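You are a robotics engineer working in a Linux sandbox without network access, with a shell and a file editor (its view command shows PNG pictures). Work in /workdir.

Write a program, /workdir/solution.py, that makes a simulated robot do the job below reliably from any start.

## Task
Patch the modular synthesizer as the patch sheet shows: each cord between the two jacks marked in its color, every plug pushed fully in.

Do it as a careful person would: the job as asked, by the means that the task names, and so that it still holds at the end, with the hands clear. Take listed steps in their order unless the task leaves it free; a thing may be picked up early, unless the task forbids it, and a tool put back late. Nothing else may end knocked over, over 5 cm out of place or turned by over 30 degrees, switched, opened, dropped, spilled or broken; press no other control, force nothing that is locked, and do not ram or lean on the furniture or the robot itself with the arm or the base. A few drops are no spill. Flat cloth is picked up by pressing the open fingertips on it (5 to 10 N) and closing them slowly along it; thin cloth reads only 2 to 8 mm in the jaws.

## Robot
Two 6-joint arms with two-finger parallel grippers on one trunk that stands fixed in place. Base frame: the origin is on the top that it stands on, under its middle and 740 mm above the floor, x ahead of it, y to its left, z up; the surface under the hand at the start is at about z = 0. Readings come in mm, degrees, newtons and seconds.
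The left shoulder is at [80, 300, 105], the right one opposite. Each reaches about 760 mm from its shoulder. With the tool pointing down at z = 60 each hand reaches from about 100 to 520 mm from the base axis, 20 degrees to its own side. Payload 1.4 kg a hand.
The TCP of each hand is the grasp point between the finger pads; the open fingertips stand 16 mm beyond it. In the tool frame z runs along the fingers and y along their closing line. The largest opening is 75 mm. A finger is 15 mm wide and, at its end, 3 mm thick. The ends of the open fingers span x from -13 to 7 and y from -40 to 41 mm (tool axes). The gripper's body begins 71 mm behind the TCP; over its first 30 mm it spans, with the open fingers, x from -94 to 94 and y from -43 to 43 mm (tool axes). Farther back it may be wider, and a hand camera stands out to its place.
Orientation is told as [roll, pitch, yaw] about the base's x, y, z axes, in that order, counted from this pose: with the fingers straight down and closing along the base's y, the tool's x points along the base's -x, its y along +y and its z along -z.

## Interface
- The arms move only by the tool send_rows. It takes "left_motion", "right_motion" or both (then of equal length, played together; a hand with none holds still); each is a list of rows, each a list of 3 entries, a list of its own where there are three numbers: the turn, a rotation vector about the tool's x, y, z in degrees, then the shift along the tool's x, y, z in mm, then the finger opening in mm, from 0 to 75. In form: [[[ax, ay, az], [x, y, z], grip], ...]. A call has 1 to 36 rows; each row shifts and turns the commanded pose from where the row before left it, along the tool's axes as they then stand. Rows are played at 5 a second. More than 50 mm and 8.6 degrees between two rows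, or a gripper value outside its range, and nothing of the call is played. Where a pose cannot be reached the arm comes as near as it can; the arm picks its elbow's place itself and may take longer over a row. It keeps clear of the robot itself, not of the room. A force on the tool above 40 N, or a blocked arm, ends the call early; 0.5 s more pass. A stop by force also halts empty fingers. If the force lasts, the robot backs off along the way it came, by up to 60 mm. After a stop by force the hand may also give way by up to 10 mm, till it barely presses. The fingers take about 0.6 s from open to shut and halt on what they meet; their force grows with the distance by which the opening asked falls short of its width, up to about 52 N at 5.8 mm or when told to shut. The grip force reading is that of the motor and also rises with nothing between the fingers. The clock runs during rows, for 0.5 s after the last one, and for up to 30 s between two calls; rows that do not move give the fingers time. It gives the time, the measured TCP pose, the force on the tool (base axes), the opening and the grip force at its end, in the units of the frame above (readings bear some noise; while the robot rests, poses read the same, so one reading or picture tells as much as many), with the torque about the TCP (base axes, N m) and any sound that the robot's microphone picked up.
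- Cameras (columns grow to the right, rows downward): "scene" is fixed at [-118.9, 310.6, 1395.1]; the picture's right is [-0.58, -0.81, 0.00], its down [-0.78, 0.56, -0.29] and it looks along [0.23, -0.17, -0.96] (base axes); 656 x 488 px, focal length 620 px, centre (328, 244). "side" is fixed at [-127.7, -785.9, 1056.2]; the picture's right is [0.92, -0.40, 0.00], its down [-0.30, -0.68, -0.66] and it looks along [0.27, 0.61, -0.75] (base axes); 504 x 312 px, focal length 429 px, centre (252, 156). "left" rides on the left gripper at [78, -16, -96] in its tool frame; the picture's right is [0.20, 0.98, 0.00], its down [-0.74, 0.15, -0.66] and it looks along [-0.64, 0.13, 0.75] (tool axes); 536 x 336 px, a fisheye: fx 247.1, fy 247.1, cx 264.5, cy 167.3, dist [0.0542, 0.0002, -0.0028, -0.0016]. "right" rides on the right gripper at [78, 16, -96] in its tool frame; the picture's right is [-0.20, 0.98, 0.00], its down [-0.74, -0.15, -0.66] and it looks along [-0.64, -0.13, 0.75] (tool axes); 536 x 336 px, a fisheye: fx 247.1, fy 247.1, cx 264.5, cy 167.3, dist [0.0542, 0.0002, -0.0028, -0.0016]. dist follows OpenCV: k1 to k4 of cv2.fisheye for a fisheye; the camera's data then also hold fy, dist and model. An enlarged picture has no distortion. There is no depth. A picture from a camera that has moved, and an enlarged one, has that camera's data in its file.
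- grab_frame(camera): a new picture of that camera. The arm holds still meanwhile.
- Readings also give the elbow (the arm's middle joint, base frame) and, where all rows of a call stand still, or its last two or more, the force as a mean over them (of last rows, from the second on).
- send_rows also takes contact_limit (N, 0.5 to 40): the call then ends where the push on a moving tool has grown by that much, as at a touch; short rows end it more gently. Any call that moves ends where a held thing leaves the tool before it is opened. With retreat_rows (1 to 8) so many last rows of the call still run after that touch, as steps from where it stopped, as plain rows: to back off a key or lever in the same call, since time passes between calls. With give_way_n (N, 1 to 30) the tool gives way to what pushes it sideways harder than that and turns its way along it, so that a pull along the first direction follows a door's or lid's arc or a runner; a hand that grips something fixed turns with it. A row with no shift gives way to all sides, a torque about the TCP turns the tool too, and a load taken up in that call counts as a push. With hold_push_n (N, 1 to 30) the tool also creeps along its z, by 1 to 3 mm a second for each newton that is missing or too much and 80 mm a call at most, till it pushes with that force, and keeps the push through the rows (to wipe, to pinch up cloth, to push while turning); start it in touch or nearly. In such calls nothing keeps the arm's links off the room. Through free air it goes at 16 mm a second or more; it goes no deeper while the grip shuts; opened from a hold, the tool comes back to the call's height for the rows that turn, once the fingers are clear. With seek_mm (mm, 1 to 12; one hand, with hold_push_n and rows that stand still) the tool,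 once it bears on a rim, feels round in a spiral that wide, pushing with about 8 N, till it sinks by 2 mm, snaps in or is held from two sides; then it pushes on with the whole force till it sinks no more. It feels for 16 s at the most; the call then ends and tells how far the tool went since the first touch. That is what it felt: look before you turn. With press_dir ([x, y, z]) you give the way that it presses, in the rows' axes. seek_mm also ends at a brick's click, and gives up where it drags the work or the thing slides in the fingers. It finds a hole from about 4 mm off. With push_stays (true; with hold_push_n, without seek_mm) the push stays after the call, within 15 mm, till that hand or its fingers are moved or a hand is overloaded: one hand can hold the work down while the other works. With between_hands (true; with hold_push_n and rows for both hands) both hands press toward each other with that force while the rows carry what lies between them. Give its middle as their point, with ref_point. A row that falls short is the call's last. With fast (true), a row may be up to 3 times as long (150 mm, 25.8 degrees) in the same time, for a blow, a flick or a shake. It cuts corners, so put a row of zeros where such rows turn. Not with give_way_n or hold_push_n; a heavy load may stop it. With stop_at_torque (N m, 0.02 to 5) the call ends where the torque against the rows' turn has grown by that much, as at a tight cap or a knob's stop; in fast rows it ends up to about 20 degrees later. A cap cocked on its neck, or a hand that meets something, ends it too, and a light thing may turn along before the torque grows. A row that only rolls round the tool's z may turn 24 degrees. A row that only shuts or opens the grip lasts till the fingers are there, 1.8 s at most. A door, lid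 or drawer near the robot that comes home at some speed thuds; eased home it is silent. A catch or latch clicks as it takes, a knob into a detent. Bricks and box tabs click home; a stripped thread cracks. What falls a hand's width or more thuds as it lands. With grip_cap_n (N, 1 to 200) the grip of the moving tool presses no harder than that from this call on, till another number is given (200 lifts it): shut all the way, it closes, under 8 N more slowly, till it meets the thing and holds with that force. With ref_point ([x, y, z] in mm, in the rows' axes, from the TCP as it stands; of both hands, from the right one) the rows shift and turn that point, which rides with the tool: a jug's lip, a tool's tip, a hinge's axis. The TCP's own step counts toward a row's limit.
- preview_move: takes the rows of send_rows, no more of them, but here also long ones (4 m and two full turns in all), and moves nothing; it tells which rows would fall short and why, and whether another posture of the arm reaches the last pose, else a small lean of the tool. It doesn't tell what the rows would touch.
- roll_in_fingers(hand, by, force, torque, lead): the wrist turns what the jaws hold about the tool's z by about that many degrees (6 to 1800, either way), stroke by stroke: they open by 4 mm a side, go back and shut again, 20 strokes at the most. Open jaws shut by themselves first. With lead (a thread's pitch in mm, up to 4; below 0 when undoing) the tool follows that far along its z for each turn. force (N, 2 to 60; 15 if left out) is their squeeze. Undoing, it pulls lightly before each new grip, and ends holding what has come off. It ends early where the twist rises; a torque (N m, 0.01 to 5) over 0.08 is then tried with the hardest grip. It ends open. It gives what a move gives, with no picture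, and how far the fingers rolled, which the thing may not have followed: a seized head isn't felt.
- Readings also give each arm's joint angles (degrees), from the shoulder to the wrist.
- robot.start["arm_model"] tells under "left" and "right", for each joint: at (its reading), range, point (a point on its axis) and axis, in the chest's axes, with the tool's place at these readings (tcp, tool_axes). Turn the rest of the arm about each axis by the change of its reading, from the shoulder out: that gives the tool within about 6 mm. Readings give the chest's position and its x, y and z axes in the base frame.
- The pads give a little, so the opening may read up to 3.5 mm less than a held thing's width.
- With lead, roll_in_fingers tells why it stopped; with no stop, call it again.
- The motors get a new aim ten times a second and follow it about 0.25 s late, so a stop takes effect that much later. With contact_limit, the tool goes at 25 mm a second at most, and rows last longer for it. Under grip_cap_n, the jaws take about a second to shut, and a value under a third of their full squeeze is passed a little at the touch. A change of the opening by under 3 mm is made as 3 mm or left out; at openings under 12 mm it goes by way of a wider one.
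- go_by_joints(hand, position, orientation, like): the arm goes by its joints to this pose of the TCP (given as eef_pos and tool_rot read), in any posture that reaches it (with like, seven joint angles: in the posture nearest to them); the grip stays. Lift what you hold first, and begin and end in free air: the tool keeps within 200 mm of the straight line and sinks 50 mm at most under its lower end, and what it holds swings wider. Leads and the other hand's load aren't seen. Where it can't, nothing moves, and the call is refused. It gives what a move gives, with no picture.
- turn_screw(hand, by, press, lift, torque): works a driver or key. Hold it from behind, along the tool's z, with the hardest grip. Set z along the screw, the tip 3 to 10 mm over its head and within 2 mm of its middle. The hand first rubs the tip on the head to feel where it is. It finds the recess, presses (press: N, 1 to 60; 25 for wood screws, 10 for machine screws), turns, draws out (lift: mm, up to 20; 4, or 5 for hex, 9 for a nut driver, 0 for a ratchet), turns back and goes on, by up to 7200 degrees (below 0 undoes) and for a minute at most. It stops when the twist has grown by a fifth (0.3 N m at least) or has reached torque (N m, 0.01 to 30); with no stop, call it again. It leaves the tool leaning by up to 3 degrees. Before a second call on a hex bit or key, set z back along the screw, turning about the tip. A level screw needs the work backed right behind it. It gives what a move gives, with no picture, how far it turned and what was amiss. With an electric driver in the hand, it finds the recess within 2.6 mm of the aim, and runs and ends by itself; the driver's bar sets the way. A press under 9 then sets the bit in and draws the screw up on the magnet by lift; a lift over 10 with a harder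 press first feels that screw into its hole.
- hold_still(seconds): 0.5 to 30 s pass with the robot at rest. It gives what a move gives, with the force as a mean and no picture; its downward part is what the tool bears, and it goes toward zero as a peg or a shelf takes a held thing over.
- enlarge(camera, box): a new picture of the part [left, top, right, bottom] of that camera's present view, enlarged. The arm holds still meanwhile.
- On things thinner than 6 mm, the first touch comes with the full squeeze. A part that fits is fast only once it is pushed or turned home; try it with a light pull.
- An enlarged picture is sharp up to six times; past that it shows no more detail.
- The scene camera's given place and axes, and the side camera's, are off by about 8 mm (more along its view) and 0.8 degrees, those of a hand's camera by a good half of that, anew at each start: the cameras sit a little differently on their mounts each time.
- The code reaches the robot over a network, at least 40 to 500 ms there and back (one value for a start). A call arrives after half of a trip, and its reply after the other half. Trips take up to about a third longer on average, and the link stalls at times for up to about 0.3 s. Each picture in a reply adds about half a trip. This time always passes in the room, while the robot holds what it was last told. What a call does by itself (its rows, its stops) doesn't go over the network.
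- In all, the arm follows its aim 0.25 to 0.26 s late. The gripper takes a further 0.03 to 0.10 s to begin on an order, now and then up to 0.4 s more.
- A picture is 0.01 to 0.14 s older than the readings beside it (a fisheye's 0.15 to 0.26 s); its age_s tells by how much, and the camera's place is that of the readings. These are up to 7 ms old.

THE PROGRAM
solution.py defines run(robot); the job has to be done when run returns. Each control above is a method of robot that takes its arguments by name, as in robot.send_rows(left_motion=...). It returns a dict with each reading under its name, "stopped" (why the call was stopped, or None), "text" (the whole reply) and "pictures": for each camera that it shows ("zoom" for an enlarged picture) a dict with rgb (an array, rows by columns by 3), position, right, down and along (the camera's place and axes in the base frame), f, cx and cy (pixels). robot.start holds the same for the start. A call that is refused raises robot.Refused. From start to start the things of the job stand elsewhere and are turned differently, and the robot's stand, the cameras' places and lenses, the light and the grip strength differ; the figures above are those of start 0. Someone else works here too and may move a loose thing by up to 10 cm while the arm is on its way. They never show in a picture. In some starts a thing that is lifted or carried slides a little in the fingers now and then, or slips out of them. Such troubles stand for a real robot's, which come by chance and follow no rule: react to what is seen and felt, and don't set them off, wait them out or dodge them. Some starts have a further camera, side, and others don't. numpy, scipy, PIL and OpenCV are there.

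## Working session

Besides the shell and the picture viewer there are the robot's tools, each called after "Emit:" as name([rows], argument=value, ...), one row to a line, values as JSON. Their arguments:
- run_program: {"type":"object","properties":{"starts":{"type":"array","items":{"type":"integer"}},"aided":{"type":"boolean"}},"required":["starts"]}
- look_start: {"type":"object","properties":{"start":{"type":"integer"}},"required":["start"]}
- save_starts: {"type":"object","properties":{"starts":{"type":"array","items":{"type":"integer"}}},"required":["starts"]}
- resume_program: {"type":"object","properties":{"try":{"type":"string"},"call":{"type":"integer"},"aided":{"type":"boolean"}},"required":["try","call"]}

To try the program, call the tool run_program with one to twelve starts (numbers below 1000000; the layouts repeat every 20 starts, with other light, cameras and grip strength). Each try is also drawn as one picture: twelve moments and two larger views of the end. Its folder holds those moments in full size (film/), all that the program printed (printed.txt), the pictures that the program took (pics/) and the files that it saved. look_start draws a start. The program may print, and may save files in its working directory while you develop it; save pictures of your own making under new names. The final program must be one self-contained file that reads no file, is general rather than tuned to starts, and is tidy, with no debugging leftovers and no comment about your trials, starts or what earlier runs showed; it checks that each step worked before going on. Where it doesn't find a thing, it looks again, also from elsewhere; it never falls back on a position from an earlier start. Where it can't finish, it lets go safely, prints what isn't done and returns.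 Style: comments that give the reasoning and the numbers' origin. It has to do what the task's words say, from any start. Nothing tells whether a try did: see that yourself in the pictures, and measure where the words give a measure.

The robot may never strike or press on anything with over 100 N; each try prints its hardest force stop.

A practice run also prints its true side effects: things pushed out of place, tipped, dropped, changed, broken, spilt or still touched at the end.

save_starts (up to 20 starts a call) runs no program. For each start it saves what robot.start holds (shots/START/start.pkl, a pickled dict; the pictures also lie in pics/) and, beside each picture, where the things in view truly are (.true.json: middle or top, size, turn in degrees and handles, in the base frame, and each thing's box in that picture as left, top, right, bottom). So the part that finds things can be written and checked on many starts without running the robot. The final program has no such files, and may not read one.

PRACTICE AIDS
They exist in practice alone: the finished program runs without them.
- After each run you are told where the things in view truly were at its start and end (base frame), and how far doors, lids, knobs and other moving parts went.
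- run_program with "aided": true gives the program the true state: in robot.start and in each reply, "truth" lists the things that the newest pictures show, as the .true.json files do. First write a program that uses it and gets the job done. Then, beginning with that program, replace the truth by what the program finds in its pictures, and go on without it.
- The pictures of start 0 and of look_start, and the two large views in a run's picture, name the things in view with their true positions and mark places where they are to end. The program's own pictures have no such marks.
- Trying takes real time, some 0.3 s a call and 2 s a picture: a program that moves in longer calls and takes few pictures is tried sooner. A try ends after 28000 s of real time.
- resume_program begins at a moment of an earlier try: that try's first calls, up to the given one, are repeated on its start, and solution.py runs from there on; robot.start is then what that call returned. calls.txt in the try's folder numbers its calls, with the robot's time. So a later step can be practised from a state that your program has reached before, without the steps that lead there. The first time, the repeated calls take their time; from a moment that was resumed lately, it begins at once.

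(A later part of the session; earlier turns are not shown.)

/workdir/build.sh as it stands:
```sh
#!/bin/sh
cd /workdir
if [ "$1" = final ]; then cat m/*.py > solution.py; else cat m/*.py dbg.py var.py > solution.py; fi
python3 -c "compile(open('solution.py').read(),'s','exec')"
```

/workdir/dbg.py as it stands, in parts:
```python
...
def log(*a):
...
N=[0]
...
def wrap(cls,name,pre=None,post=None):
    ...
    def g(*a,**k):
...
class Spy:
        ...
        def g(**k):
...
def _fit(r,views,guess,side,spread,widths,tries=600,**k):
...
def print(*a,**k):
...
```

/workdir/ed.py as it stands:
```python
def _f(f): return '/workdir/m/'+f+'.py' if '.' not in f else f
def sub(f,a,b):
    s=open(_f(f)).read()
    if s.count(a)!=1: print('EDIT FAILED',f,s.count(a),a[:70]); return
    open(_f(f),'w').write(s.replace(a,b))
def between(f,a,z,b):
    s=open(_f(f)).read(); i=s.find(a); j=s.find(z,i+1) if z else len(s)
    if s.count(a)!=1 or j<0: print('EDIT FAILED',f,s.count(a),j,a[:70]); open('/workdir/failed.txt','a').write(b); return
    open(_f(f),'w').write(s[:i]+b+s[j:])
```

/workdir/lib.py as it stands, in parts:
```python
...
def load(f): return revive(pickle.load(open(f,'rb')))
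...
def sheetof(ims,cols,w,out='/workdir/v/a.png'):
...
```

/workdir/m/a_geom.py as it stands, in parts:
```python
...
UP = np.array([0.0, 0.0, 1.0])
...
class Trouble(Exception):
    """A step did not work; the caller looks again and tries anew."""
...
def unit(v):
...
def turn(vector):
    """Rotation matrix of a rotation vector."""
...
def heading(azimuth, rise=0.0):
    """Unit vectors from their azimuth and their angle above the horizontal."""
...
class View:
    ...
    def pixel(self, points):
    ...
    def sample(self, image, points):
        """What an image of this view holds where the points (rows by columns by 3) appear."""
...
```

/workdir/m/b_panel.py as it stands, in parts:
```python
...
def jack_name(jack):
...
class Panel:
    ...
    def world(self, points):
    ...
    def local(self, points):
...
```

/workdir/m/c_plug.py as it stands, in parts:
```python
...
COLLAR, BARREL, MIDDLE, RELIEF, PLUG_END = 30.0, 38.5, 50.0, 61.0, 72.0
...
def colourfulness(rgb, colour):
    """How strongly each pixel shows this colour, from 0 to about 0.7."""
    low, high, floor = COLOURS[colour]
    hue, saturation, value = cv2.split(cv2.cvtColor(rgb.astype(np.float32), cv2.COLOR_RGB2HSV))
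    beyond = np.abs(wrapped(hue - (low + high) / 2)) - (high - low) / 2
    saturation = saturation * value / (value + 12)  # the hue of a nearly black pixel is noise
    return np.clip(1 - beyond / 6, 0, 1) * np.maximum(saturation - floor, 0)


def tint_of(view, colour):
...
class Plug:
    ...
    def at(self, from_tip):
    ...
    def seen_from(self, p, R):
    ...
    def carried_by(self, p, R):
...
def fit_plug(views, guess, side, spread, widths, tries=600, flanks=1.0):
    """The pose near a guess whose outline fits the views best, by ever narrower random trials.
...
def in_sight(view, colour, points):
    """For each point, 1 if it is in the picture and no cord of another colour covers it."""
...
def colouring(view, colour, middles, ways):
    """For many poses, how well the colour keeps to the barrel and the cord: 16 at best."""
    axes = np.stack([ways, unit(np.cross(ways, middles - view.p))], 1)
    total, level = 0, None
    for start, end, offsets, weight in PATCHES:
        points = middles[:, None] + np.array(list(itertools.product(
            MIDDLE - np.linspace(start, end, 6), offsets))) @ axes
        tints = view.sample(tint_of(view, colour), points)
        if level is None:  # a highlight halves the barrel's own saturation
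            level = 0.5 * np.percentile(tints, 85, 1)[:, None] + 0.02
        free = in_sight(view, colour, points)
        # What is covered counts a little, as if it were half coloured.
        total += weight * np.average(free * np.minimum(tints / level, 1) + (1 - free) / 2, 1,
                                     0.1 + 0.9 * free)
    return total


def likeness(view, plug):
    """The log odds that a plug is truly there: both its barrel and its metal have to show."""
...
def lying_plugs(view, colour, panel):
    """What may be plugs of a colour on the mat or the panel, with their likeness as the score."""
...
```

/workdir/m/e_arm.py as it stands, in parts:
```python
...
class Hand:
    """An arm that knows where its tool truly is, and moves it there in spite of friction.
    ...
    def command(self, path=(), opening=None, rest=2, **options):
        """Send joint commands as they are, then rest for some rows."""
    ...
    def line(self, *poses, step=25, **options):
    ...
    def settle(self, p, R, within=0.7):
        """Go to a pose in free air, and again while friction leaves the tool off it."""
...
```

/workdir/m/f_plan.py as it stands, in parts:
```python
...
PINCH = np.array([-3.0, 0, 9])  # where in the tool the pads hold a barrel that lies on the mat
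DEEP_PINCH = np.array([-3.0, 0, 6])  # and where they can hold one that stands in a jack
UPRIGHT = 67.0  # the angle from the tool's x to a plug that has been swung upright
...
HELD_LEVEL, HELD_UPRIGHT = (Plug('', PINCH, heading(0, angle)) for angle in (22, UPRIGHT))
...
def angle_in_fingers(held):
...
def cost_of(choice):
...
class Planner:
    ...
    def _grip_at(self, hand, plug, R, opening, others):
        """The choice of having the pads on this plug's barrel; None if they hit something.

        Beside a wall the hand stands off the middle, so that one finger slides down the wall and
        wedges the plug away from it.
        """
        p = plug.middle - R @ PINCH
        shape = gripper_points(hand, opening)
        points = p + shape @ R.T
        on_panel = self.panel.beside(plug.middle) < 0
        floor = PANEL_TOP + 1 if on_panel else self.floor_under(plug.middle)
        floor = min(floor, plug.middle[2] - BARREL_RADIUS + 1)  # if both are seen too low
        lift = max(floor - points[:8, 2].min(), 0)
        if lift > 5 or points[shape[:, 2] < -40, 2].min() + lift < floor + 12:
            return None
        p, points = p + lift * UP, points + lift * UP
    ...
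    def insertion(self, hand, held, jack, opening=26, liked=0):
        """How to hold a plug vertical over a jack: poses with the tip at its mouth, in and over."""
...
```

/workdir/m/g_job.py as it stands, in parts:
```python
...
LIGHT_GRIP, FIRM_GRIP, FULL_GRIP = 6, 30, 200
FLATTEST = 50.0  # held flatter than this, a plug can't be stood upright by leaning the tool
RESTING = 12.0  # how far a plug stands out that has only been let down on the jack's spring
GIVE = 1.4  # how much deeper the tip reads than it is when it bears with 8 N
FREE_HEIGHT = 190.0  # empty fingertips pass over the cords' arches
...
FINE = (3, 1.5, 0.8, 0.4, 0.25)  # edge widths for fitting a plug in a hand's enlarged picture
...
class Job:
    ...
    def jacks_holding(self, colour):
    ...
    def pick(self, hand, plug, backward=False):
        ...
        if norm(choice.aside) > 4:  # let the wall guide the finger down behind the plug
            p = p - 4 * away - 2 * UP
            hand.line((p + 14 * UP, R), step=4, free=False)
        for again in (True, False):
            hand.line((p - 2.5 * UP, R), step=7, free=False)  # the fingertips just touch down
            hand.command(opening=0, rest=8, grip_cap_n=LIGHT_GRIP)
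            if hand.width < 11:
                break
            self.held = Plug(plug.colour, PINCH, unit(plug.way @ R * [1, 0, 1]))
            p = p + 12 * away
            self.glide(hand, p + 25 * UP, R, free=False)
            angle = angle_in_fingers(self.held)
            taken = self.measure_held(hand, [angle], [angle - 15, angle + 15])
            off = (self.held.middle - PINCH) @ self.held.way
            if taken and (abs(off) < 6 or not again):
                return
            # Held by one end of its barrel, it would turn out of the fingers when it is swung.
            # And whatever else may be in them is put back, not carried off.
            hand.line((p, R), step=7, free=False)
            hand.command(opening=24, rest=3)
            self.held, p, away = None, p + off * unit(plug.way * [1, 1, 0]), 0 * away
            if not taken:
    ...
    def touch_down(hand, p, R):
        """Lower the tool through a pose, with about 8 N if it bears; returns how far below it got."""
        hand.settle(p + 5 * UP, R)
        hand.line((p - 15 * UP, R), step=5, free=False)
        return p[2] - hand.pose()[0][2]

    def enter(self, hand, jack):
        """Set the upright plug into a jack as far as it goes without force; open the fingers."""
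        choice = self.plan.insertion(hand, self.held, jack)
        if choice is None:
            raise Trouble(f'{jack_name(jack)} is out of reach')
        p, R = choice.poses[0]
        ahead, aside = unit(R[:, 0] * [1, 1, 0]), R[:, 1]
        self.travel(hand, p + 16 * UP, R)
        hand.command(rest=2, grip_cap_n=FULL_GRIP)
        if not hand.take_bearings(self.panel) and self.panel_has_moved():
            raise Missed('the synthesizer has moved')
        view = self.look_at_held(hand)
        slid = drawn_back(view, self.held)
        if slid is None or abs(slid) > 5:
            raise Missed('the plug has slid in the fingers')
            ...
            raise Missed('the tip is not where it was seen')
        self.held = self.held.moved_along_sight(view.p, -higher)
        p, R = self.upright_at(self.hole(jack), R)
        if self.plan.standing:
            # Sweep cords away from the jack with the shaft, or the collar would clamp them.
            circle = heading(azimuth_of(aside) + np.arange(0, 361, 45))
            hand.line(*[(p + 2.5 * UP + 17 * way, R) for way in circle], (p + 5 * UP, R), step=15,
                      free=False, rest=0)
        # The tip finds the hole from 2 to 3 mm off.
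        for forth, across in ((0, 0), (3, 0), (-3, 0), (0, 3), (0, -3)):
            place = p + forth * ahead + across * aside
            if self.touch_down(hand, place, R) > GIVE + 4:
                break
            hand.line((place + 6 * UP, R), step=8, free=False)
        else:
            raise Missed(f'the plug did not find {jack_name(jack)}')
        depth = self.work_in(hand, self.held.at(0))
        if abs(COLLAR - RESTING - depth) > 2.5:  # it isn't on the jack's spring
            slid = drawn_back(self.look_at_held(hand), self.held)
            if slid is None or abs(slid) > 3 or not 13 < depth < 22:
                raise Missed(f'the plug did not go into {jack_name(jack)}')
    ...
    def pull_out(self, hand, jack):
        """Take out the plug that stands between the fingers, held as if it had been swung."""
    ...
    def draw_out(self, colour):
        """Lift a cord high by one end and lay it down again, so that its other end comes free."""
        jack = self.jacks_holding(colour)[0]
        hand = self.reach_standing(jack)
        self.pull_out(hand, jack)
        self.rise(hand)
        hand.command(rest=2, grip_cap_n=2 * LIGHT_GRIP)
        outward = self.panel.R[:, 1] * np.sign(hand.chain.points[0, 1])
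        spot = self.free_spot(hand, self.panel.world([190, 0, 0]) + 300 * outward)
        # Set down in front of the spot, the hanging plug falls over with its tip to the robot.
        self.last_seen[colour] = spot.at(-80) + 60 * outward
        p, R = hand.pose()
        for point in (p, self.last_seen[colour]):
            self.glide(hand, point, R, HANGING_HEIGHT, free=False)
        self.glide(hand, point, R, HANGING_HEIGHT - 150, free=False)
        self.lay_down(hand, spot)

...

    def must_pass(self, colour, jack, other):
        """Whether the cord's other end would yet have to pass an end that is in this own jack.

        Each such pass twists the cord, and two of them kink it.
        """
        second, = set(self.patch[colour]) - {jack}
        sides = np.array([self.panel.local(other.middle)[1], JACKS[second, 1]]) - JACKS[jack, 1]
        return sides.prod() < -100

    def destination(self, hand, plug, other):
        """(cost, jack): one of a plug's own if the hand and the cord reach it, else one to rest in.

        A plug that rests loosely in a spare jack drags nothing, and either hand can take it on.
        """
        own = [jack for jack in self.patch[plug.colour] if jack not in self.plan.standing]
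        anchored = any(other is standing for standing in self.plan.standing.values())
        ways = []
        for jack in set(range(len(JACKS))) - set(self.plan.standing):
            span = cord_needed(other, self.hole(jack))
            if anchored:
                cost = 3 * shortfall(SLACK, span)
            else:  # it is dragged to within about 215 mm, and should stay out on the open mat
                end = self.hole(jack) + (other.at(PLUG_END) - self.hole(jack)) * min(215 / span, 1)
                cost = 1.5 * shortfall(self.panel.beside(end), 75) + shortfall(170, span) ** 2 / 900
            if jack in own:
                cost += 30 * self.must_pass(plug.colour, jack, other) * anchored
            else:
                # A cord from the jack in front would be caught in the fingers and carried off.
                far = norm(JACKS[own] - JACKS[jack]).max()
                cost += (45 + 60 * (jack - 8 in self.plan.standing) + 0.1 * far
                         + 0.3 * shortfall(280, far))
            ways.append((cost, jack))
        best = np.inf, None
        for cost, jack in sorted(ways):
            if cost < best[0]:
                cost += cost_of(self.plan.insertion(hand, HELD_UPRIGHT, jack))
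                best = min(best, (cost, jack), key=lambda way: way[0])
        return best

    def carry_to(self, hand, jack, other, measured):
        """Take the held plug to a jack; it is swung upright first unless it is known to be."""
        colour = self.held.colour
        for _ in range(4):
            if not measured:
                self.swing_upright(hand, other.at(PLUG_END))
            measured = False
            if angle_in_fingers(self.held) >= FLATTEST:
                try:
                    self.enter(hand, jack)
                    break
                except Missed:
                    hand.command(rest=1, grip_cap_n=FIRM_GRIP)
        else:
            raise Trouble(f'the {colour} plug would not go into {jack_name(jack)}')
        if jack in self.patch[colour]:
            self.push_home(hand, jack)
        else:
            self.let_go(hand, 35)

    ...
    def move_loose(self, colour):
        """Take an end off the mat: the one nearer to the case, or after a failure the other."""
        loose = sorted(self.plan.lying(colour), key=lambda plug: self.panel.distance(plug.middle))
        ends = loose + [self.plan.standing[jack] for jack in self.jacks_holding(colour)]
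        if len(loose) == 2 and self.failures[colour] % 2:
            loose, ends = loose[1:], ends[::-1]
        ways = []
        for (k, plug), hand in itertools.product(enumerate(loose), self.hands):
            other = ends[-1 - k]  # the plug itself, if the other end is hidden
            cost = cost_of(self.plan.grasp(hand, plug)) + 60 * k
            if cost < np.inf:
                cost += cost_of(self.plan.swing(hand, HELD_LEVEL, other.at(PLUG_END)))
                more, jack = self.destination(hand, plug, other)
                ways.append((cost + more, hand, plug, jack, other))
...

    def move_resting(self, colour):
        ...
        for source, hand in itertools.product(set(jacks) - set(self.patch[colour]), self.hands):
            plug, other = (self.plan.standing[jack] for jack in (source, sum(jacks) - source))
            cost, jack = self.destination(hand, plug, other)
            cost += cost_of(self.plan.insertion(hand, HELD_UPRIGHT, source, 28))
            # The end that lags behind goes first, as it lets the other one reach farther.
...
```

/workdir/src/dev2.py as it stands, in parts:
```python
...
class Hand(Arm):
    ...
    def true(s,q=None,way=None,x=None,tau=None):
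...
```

```bash
cd /workdir && cat det6.py | head -50; cat > t15.py <<'E'
from lib import *
for f in sorted(glob.glob('runs/024_start311/k*_fit.pkl')+glob.glob('runs/023_start66/k*_fit.pkl')):
    d=load(f); g=d['guess']
    if g.colour not in('orange','yellow'): continue
    side=np.cross(UP,g.way)
    fit=fit_plug(d['views'],g,side,[6,6,8,10,15],(4,2.5,1.5,0.8)) if len(d['views'])>1 else fit_plug(d['views'],g,side,[3,3,1.5,3,3],FINE[:4])
    print(f[9:22],g.colour[0],'%.2f'%fit.score,[round(likeness(v,fit)) for v in d['views']],end=' | ')
print()
for n in (49,55,61):
    d=load('runs/024_start311/k%03d_survey.pkl'%n); pan=d['panel']
    print(n,[(pan.local(p.middle).round(),round(p.score)) for v in d['views'] for p in lying_plugs(v,'orange',pan) if p.score>-10])
E
python3 t15.py
cat > e1.py <<'E'
from ed import *
sub('c_plug','''    hue, saturation, value = cv2.split(cv2.cvtColor(rgb.astype(np.float32), cv2.COLOR_RGB2HSV))
''','''    red, green, blue = cv2.split(rgb.astype(np.float32))
    # In glare the red of orange is cut off. It would pass for yellow, which has less blue in it.
    glare = np.clip((red - 238) / 12, 0, 1) * np.clip((blue / (green + 1) - 0.38) / 0.08, 0, 1)
    red += glare * (green < 245) * np.maximum(2 * green - blue - red, 0)
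    hue, saturation, value = cv2.split(cv2.cvtColor(np.dstack([red, green, blue]),
                                                    cv2.COLOR_RGB2HSV))
''')
E
python3 e1.py; python3 t15.py
```

```text
from lib import *
part=int(sys.argv[1]); C=pickle.load(open('cases.pkl','rb')); last=None; out=[]; t0=time.time(); n=0
for i,(f,c,tr) in enumerate(C):
    if (i//10)%2!=part or('021' in f and i%3): continue
    if f!=last: d=load(f); last=f
    st=[p for p in d['standing'].values() if p.colour==c]
    for k,v in enumerate(d['views']):
        n+=1
        for p in lying_plugs(v,c,d['panel']):
            if any(norm(v.pixel(p.middle)-v.pixel(o.middle))<20*v.f/norm(p.middle-v.p) for o in st): continue
            e=[norm((p.at(36)-q)[:2]) for q,_,_ in tr]
            out.append(dict(i=i,view=k,m=p.middle,w=p.way,err=min(e),which=int(np.argmin(e)),F=dict(z=p.score,top=float(p.middle[2]>45))))
pickle.dump(out,open('cand%d.pkl'%part,'wb')); print(len(out),(time.time()-t0)/n)
start66/k025_ y 0.35 [-5, 10] | start66/k026_ y 0.35 [11] | start66/k032_ y 0.36 [10, 11] | start66/k033_ y 0.35 [10] | start66/k061_ o 0.31 [9, 4] | start66/k062_ o 0.28 [8] | start66/k072_ o 0.33 [9, 10] | start66/k073_ o 0.30 [9] | start66/k089_ o 0.32 [7, 9] | start66/k090_ o 0.26 [7] | start311/k019 y 0.35 [2, 13] | start311/k020 y 0.36 [13] | start311/k026 y 0.39 [11, 13] | start311/k027 y 0.34 [12] | start311/k050 o 0.30 [9, 6] | start311/k051 o 0.30 [9] | start311/k057 o 0.18 [-8, -3] | start311/k062 o 0.17 [-7, -10] | start311/k071 o 0.14 [-11, -6] | start311/k078 o 0.29 [2, 1] | start311/k081 o 0.30 [10] | start311/k090 o 0.35 [12, 10] | start311/k091 o 0.34 [12] | 
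49 [(array([  10., -426.,  -44.]), -2), (array([  11., -386.,  -45.]), -2)]
55 [(array([   7., -150.,    7.]), -8), (array([  10., -153.,    7.]), -10), (array([   6., -153.,    7.]), -4), (array([ 116., -281.,  -45.]), -4), (array([  10., -150.,    7.]), -9), (array([   8., -150.,    7.]), -8), (array([ 116., -279.,  -45.]), -4)]
61 [(array([   6., -150.,    6.]), -8), (array([  10., -153.,    7.]), -10), (array([   6., -152.,    7.]), -2), (array([  10., -153.,    7.]), -10), (array([ 115., -280.,  -45.]), -3), (array([  11., -150.,    7.]), -9), (array([   7., -150.,    7.]), -8), (array([ 116., -280.,  -45.]), -6)]
start66/k025_ y 0.35 [-5, 10] | start66/k026_ y 0.35 [11] | start66/k032_ y 0.36 [10, 11] | start66/k033_ y 0.35 [10] | start66/k061_ o 0.31 [9, 4] | start66/k062_ o 0.27 [8] | start66/k072_ o 0.33 [10, 10] | start66/k073_ o 0.30 [9] | start66/k089_ o 0.32 [7, 9] | start66/k090_ o 0.26 [7] | start311/k019 y 0.35 [1, 13] | start311/k020 y 0.35 [13] | start311/k026 y 0.38 [11, 12] | start311/k027 y 0.34 [12] | start311/k050 o 0.30 [9, 6] | start311/k051 o 0.30 [9] | start311/k057 o 0.22 [-1, 2] | start311/k062 o 0.18 [-1, -5] | start311/k071 o 0.14 [-11, -6] | start311/k078 o 0.30 [3, 1] | start311/k081 o 0.30 [10] | start311/k090 o 0.35 [12, 10] | start311/k091 o 0.34 [12] | 
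49 [(array([   9., -426.,  -44.]), -2), (array([  11., -386.,  -45.]), -2)]
55 [(array([   8., -150.,    7.]), -8), (array([  10., -153.,    7.]), -10), (array([   6., -152.,    7.]), -3), (array([   6., -151.,    7.]), -8), (array([  11., -150.,    7.]), -9), (array([ 116., -280.,  -45.]), -4)]
61 [(array([   6., -151.,    7.]), -9), (array([  10., -152.,    7.]), -9), (array([   6., -152.,    7.]), -1), (array([   6., -152.,    7.]), -5), (array([ 116., -279.,  -45.]), -6)]
```

```bash
cd /workdir && cat > t16.py <<'E'
from lib import *
ims=[]
def hsv(px): return cv2.cvtColor(px[None].astype(np.float32),cv2.COLOR_RGB2HSV)[0]
for n in (57,62,71,78):
    d=load('runs/024_start311/k%03d_fit.pkl'%n); p=d['fit']
    for v in d['views'][:1]:
        side=unit(np.cross(p.way,p.middle-v.p)); pts=p.at(np.linspace(45,55,4))[:,None]+np.linspace(-12,12,13)[:,None]*side
        px=np.median(v.sample(v.rgb,pts),0).astype(int); print(n,*px)
        ims+= [v.rgb,np.dstack([tint_of(v,'orange'),tint_of(v,'yellow'),tint_of(v,'red')]).clip(0,.6)*420]
d=load('runs/024_start311/k055_survey.pkl'); v=d['views'][3]; pan=d['panel']; p=Plug('orange',pan.world([116,-281,-44]),pan.R@heading(267))
side=unit(np.cross(p.way,p.middle-v.p)); pts=p.at(np.linspace(45,55,4))[:,None]+np.linspace(-12,12,13)[:,None]*side
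print(*np.median(v.sample(v.rgb,pts),0).astype(int))
u=v.pixel(p.middle).astype(int); c=lambda i:i[u[1]-70:u[1]+70,u[0]-70:u[0]+70]
ims+=[c(v.rgb),c(np.dstack([tint_of(v,'orange'),tint_of(v,'yellow'),tint_of(v,'red')]).clip(0,.6)*420)]
sheetof([i.astype(np.uint8) for i in ims],4,330)
E
python3 t16.py
```

```text
57 [133 109 107] [119 104  98] [119  96  85] [254 150  60] [254 201 115] [255 236 166] [254 244 175] [254 254 191] [255 254 190] [253 240 181] [193 162 157] [195 163 158] [205 174 169]
62 [124 106 103] [124 104  95] [148 100  84] [253 154  61] [254 205 128] [255 230 163] [255 239 173] [255 248 185] [255 245 183] [237 215 184] [185 160 149] [188 160 156] [191 159 161]
71 [188 167 141] [188 168 142] [189 160 124] [195 160 116] [192 153 109] [196 159 114] [194 155 111] [192 152 109] [192 155 111] [187 150 106] [186 149 104] [189 152 108] [188 152 108]
78 [197 169 130] [187 158 122] [178 149 114] [251 195 109] [222 185 133] [252 204 136] [254 171  86] [253 148  58] [253 136  53] [230 103  31] [70 48 32] [85 62 45] [125 100  72]
[145 128 106] [134 120 101] [130 100  74] [187 111  55] [228 142  68] [238 174 105] [242 208 151] [244 232 186] [239 235 193] [241 234 195] [205 190 161] [208 193 176] [209 197 181]
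```

View /workdir/v/a.png

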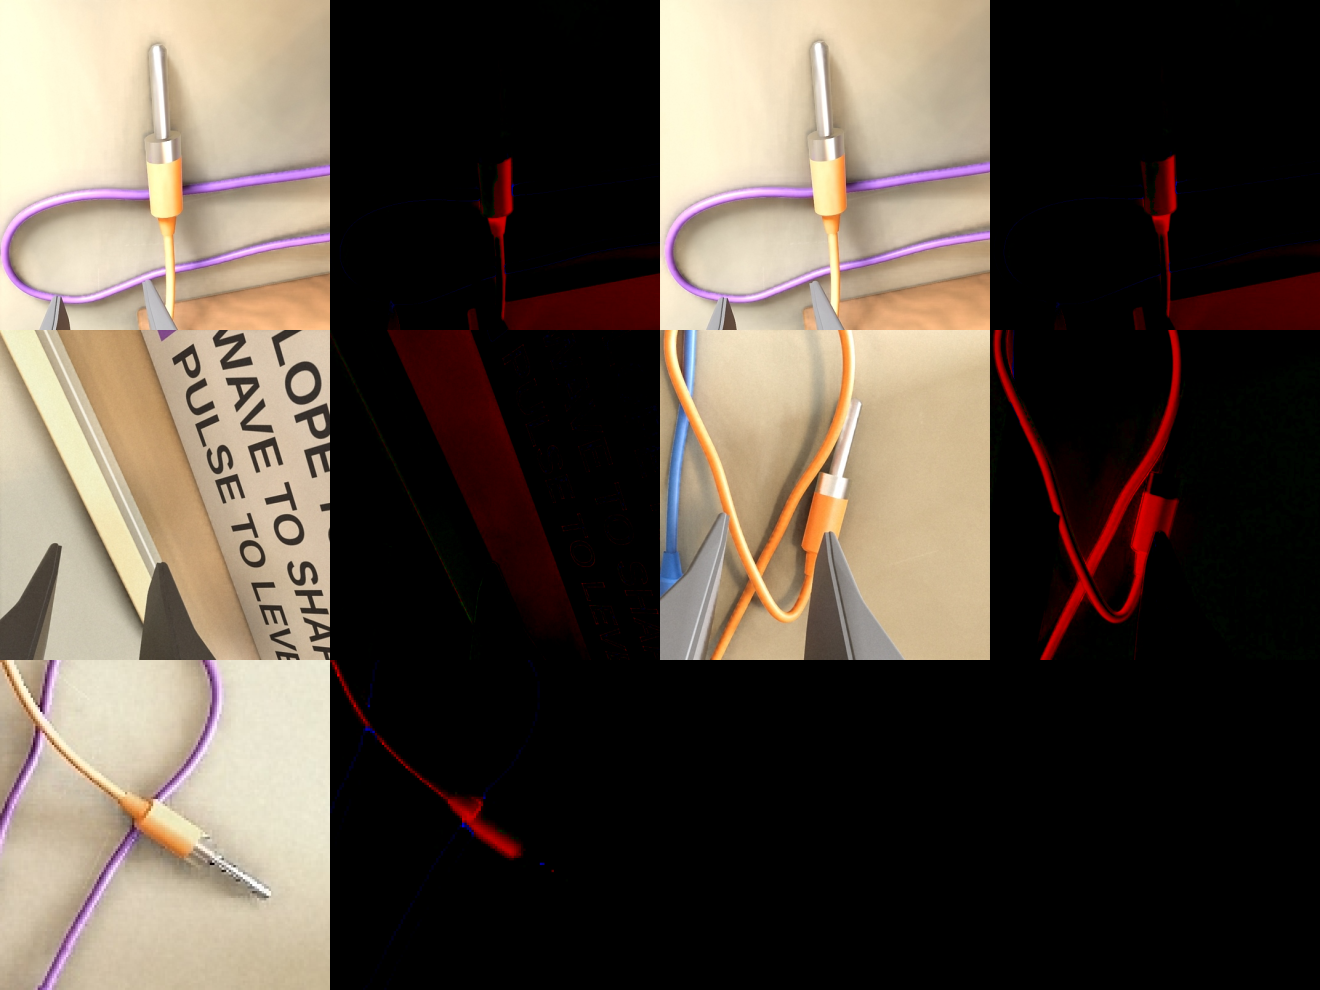

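```bash
cd /workdir && cat > e1.py <<'E'
from ed import *
sub('c_plug','''        free = in_sight(view, colour, points)
        # What is covered counts a little, as if it were half coloured.
''','''        washed_out = (view.sample(view.rgb, points)[..., :2] > [232, 212]).all(-1) & (tints < level)
        free = in_sight(view, colour, points) * ~washed_out
        # What is covered or lost in glare counts a little, as if it were half coloured.
''')
E
python3 e1.py; python3 t15.py; ls det*.py t[0-9].py; cat t9.py | head -30
```

```text
start66/k025_ y 0.35 [-5, 10] | start66/k026_ y 0.35 [11] | start66/k032_ y 0.36 [10, 11] | start66/k033_ y 0.35 [10] | start66/k061_ o 0.31 [9, 5] | start66/k062_ o 0.27 [8] | start66/k072_ o 0.33 [10, 10] | start66/k073_ o 0.30 [9] | start66/k089_ o 0.32 [7, 9] | start66/k090_ o 0.26 [7] | start311/k019 y 0.35 [1, 13] | start311/k020 y 0.35 [13] | start311/k026 y 0.38 [11, 13] | start311/k027 y 0.34 [12] | start311/k050 o 0.30 [9, 6] | start311/k051 o 0.30 [9] | start311/k057 o 0.22 [3, 4] | start311/k062 o 0.18 [1, 0] | start311/k071 o 0.14 [-11, -6] | start311/k078 o 0.30 [2, 1] | start311/k081 o 0.30 [10] | start311/k090 o 0.35 [12, 10] | start311/k091 o 0.34 [12] | 
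49 [(array([   9., -426.,  -44.]), -1), (array([  11., -386.,  -45.]), -1)]
55 [(array([   8., -150.,    7.]), -7), (array([   6., -152.,    7.]), -1), (array([ 116., -281.,  -45.]), 0), (array([   6., -151.,    7.]), 0), (array([ 116., -280.,  -45.]), -1)]
61 [(array([   6., -151.,    7.]), -8), (array([   6., -152.,    7.]), -1), (array([ 115., -281.,  -45.]), 1), (array([   7., -153.,    7.]), -1), (array([ 116., -279.,  -45.]), -2)]
det.py
det2.py
det3.py
det4.py
det5.py
det6.py
det7.py
t0.py
t1.py
t2.py
t3.py
t4.py
t5.py
t6.py
t7.py
t8.py
t9.py
from lib import *
eye=np.array([78,-16,-96.]); p=Plug('r',np.array([-11.,0,18]),heading(0,64))
for by in (0,-4.5,3):
    q=p.moved_along_sight(eye,by); print(q.middle,angle_in_fingers(q),q.way,(q.at(0)-p.at(0))@p.way)
for r in ('023_start22','023_start66'):
  import re
  for l in open('runs/%s/log.txt'%r):
    m=re.search(r'held (\d+) ',l)
    if m and 'T[' not in l:
        k=load('runs/%s/k%03d_held.pkl'%(r,int(m[1]))); v,g,f0=k['views'],k['guess'],k['fit']; a=angle_in_fingers(g)
        fs=[fit_plug(v,Plug(g.colour,g.middle*[1,0,1],heading(0,an)),SIDEWAYS,[5,1,3,0.7,5],FINE[1:],flanks=0) for an in (a,a-20,a+20)]
        print(m[1],'%.0f'%a,'was %.0f'%angle_in_fingers(f0),f0.middle.round(),*['| %.0f %s %.2f'%(angle_in_fingers(f),f.middle.round(),f.score) for f in fs])
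```

```bash
cd /workdir && cat > e1.py <<'E'
from ed import *
sub('f_plan','''DEEP_PINCH = np''','''HOLD = 47.0  # and how far from its tip; a little short of the middle, as it creeps outward later
DEEP_PINCH = np''')
sub('f_plan',"  # and where they can hold one that stands in a jack","  # where they can hold one that stands in a jack")
sub('f_plan','''        p = plug.middle - R @ PINCH
''','''        p = plug.at(HOLD) - R @ PINCH
''')
sub('g_job','''            self.held = Plug(plug.colour, PINCH, unit(plug.way @ R * [1, 0, 1]))
''','''            way = unit(plug.way @ R * [1, 0, 1])
            self.held = Plug(plug.colour, PINCH - (MIDDLE - HOLD) * way, way)
''')
sub('g_job','off = (self.held.middle - PINCH) @ self.held.way','off = (self.held.at(HOLD) - PINCH) @ self.held.way')
between('g_job','        """Lower the tool through a pose','        return p[2] - hand','''        """Lower the tool through a pose; returns how far below it got.

        10 mm of command are 5 to 8 N. More would turn a plug in the fingers if its tip sticks.
        """
        hand.settle(p + 4 * UP, R)
        hand.line((p - 10 * UP, R), step=4, free=False)
''')
sub('g_job','GIVE = 1.4  # how much deeper the tip reads than it is when it bears with 8 N','GIVE = 1.4  # how much deeper a tip reads than it is, when it bears on the panel')
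sub('g_job','''        # The tip finds the hole from 2 to 3 mm off.
        for forth, across in ((0, 0), (3, 0), (-3, 0), (0, 3), (0, -3)):
            place = p + forth * ahead + across * aside
            if self.touch_down(hand, place, R) > GIVE + 4:
''','''        # The tip finds the hole from 2 mm off. A plug that has turned on the way has it ahead.
        for forth, across in ((0, 0), (-3, 0), (3, 0), (0, 3), (0, -3), (-6, 0)):
            place = p + forth * ahead + across * aside
            if self.touch_down(hand, place, R) > GIVE + 3:
''')
sub('g_job','''        choice = self.plan.insertion(hand, self.held, jack)
        if choice is None:
            raise Trouble(f'{jack_name(jack)} is out of reach')
        p, R = choice.poses[0]
        ahead, aside''','''        p, R = self.plan.insertion(hand, self.held, jack).poses[0]
        ahead, aside''')
sub('g_job','''    def destination(self, hand, plug, other):
        """(cost, jack): one of a plug's own if the hand and the cord reach it, else one to rest in.

        A plug that rests loosely in a spare jack drags nothing, and either hand can take it on.
        """
        own = [jack for jack in self.patch[plug.colour] if jack not in self.plan.standing]
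        anchored = any(other is standing for standing in self.plan.standing.values())
''','''    def destination(self, hand, other, held=HELD_UPRIGHT):
        """(cost, jack) for a cord's end, given its other: its own if hand and cord reach it.

        Else it rests loosely in a spare jack. There it drags nothing, and either hand can take it.
        """
        own = [jack for jack in self.patch[other.colour] if jack not in self.plan.standing]
        anchored = any(map(other.is_like, self.plan.standing.values()))
''')
sub('g_job','self.must_pass(plug.colour, jack, other)','self.must_pass(jack, other)')
sub('g_job','def must_pass(self, colour, jack, other):','def must_pass(self, jack, other):')
sub('g_job','second, = set(self.patch[colour]) - {jack}','second, = set(self.patch[other.colour]) - {jack}')
sub('g_job','cost += cost_of(self.plan.insertion(hand, HELD_UPRIGHT, jack))','cost += cost_of(self.plan.insertion(hand, held, jack))')
sub('g_job','more, jack = self.destination(hand, plug, other)','more, jack = self.destination(hand, other)')
sub('g_job','''            plug, other = (self.plan.standing[jack] for jack in (source, sum(jacks) - source))
            cost, jack = self.destination(hand, plug, other)
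''','''            other = self.plan.standing[sum(jacks) - source]
            cost, jack = self.destination(hand, other)
''')
sub('g_job','''            if angle_in_fingers(self.held) >= FLATTEST:
                try:
                    self.enter(hand, jack)
                    break
                except Missed:
                    hand.command(rest=1, grip_cap_n=FIRM_GRIP)
''','''            if angle_in_fingers(self.held) < FLATTEST:
                continue
            if self.plan.insertion(hand, self.held, jack) is None:  # not the way that it is held
                _, jack = self.destination(hand, other, self.held)
            if jack is None:
                raise Trouble('no jack is within reach')
            try:
                self.enter(hand, jack)
                break
            except Missed:
                hand.command(rest=1, grip_cap_n=FIRM_GRIP)
''')
sub('g_job',"""            self.pull_out(hand, jack)
            self.carry_to(hand, jack, self.plan.standing[self.jacks_holding(colour)[0]], True)""","""            self.pull_out(hand, jack)
            self.carry_to(hand, jack, self.plan.standing[self.jacks_holding(colour)[0]], True)""")
E
python3 e1.py
cat > var.py <<'E'
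def VARIANT(s):
    n=[0,0]; drops={}
    def plan():
        k=int(round(s.panel.o[0]*7+s.panel.o[1]*3))
        return DROPS.get(min(DROPS,key=lambda y:abs(y-s.panel.o[1])),())
    tb=Hand.take_bearings
    def bearings(h,pan):
        if s.held is not None and h.opening==0:
            n[0]+=1
            if n[0] in plan():
                log('INJECTED DROP'); h.command(opening=22,rest=4); h.command(opening=0,rest=5)
        return tb(h,pan)
    Hand.take_bearings=bearings
    def sv(s_):
        n[1]+=1
        if n[1]==3:
            log('INJECTED SHIFT from',s.panel.o); b=s.panel.o,s.panel.R
            s.panel.o,s.panel.R=s.panel.o+[25,90,0],s.panel.R@turn(6*UP)
            for j,p in s.plan.standing.items(): s.plan.standing[j]=p.seen_from(*b).carried_by(s.panel.o,s.panel.R)
        if max(h.reply['time'] for h in s.hands)>3700: raise RuntimeError('stop')
    wrap(Job,'survey',pre=sv)
DROPS={68:(6,),89:(9,),120:(12,),185:(),233:(),133:()}
E
./build.sh; python3 - <<'E'
import json,glob
for n in range(20):
    try:
        t=json.load(open(glob.glob('/workdir/shots/%d/pics/*scene.true.json'%n)[0]))
        t=t if isinstance(t,list) else t.get('things',t)
        r=[x['centre'] for x in t if x['name']=='red patch plug']
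        print(n,r[0][0],max(x[1] for x in r)+305,end=' | ')
    except Exception as e: print(n,e)
E
```

```text
0 259.0 77.0 | 1 252.0 77.0 | 2 192.0 178.0 | 3 256.0 130.0 | 4 243.0 84.0 | 5 246.0 76.0 | 6 235.0 85.0 | 7 247.0 84.0 | 8 255.0 179.0 | 9 233.0 132.0 | 10 232.0 125.0 | 11 256.0 230.0 | 12 239.0 76.0 | 13 243.0 78.0 | 14 247.0 84.0 | 15 245.0 228.0 | 16 256.0 180.0 | 17 228.0 78.0 | 18 237.0 182.0 | 19 249.0 132.0 | 
```

```bash
cd /workdir; cat var.py; cat build.sh; wc -l m/*.py dbg.py
```

```text
def VARIANT(s):
    n=[0,0]; drops={}
    def plan():
        k=int(round(s.panel.o[0]*7+s.panel.o[1]*3))
        return DROPS.get(min(DROPS,key=lambda y:abs(y-s.panel.o[1])),())
    tb=Hand.take_bearings
    def bearings(h,pan):
        if s.held is not None and h.opening==0:
            n[0]+=1
            if n[0] in plan():
                log('INJECTED DROP'); h.command(opening=22,rest=4); h.command(opening=0,rest=5)
        return tb(h,pan)
    Hand.take_bearings=bearings
    def sv(s_):
        n[1]+=1
        if n[1]==3:
            log('INJECTED SHIFT from',s.panel.o); b=s.panel.o,s.panel.R
            s.panel.o,s.panel.R=s.panel.o+[25,90,0],s.panel.R@turn(6*UP)
            for j,p in s.plan.standing.items(): s.plan.standing[j]=p.seen_from(*b).carried_by(s.panel.o,s.panel.R)
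        if max(h.reply['time'] for h in s.hands)>3700: raise RuntimeError('stop')
    wrap(Job,'survey',pre=sv)
DROPS={68:(6,),89:(9,),120:(12,),185:(),233:(),133:()}
#!/bin/sh
cd /workdir
if [ "$1" = final ]; then cat m/*.py > solution.py; else cat m/*.py dbg.py var.py > solution.py; fi
python3 -c "compile(open('solution.py').read(),'s','exec')"
   165 m/a_geom.py
   193 m/b_panel.py
   255 m/c_plug.py
    48 m/d_sheet.py
   288 m/e_arm.py
   298 m/f_plan.py
   860 m/g_job.py
   118 dbg.py
  2225 total
```

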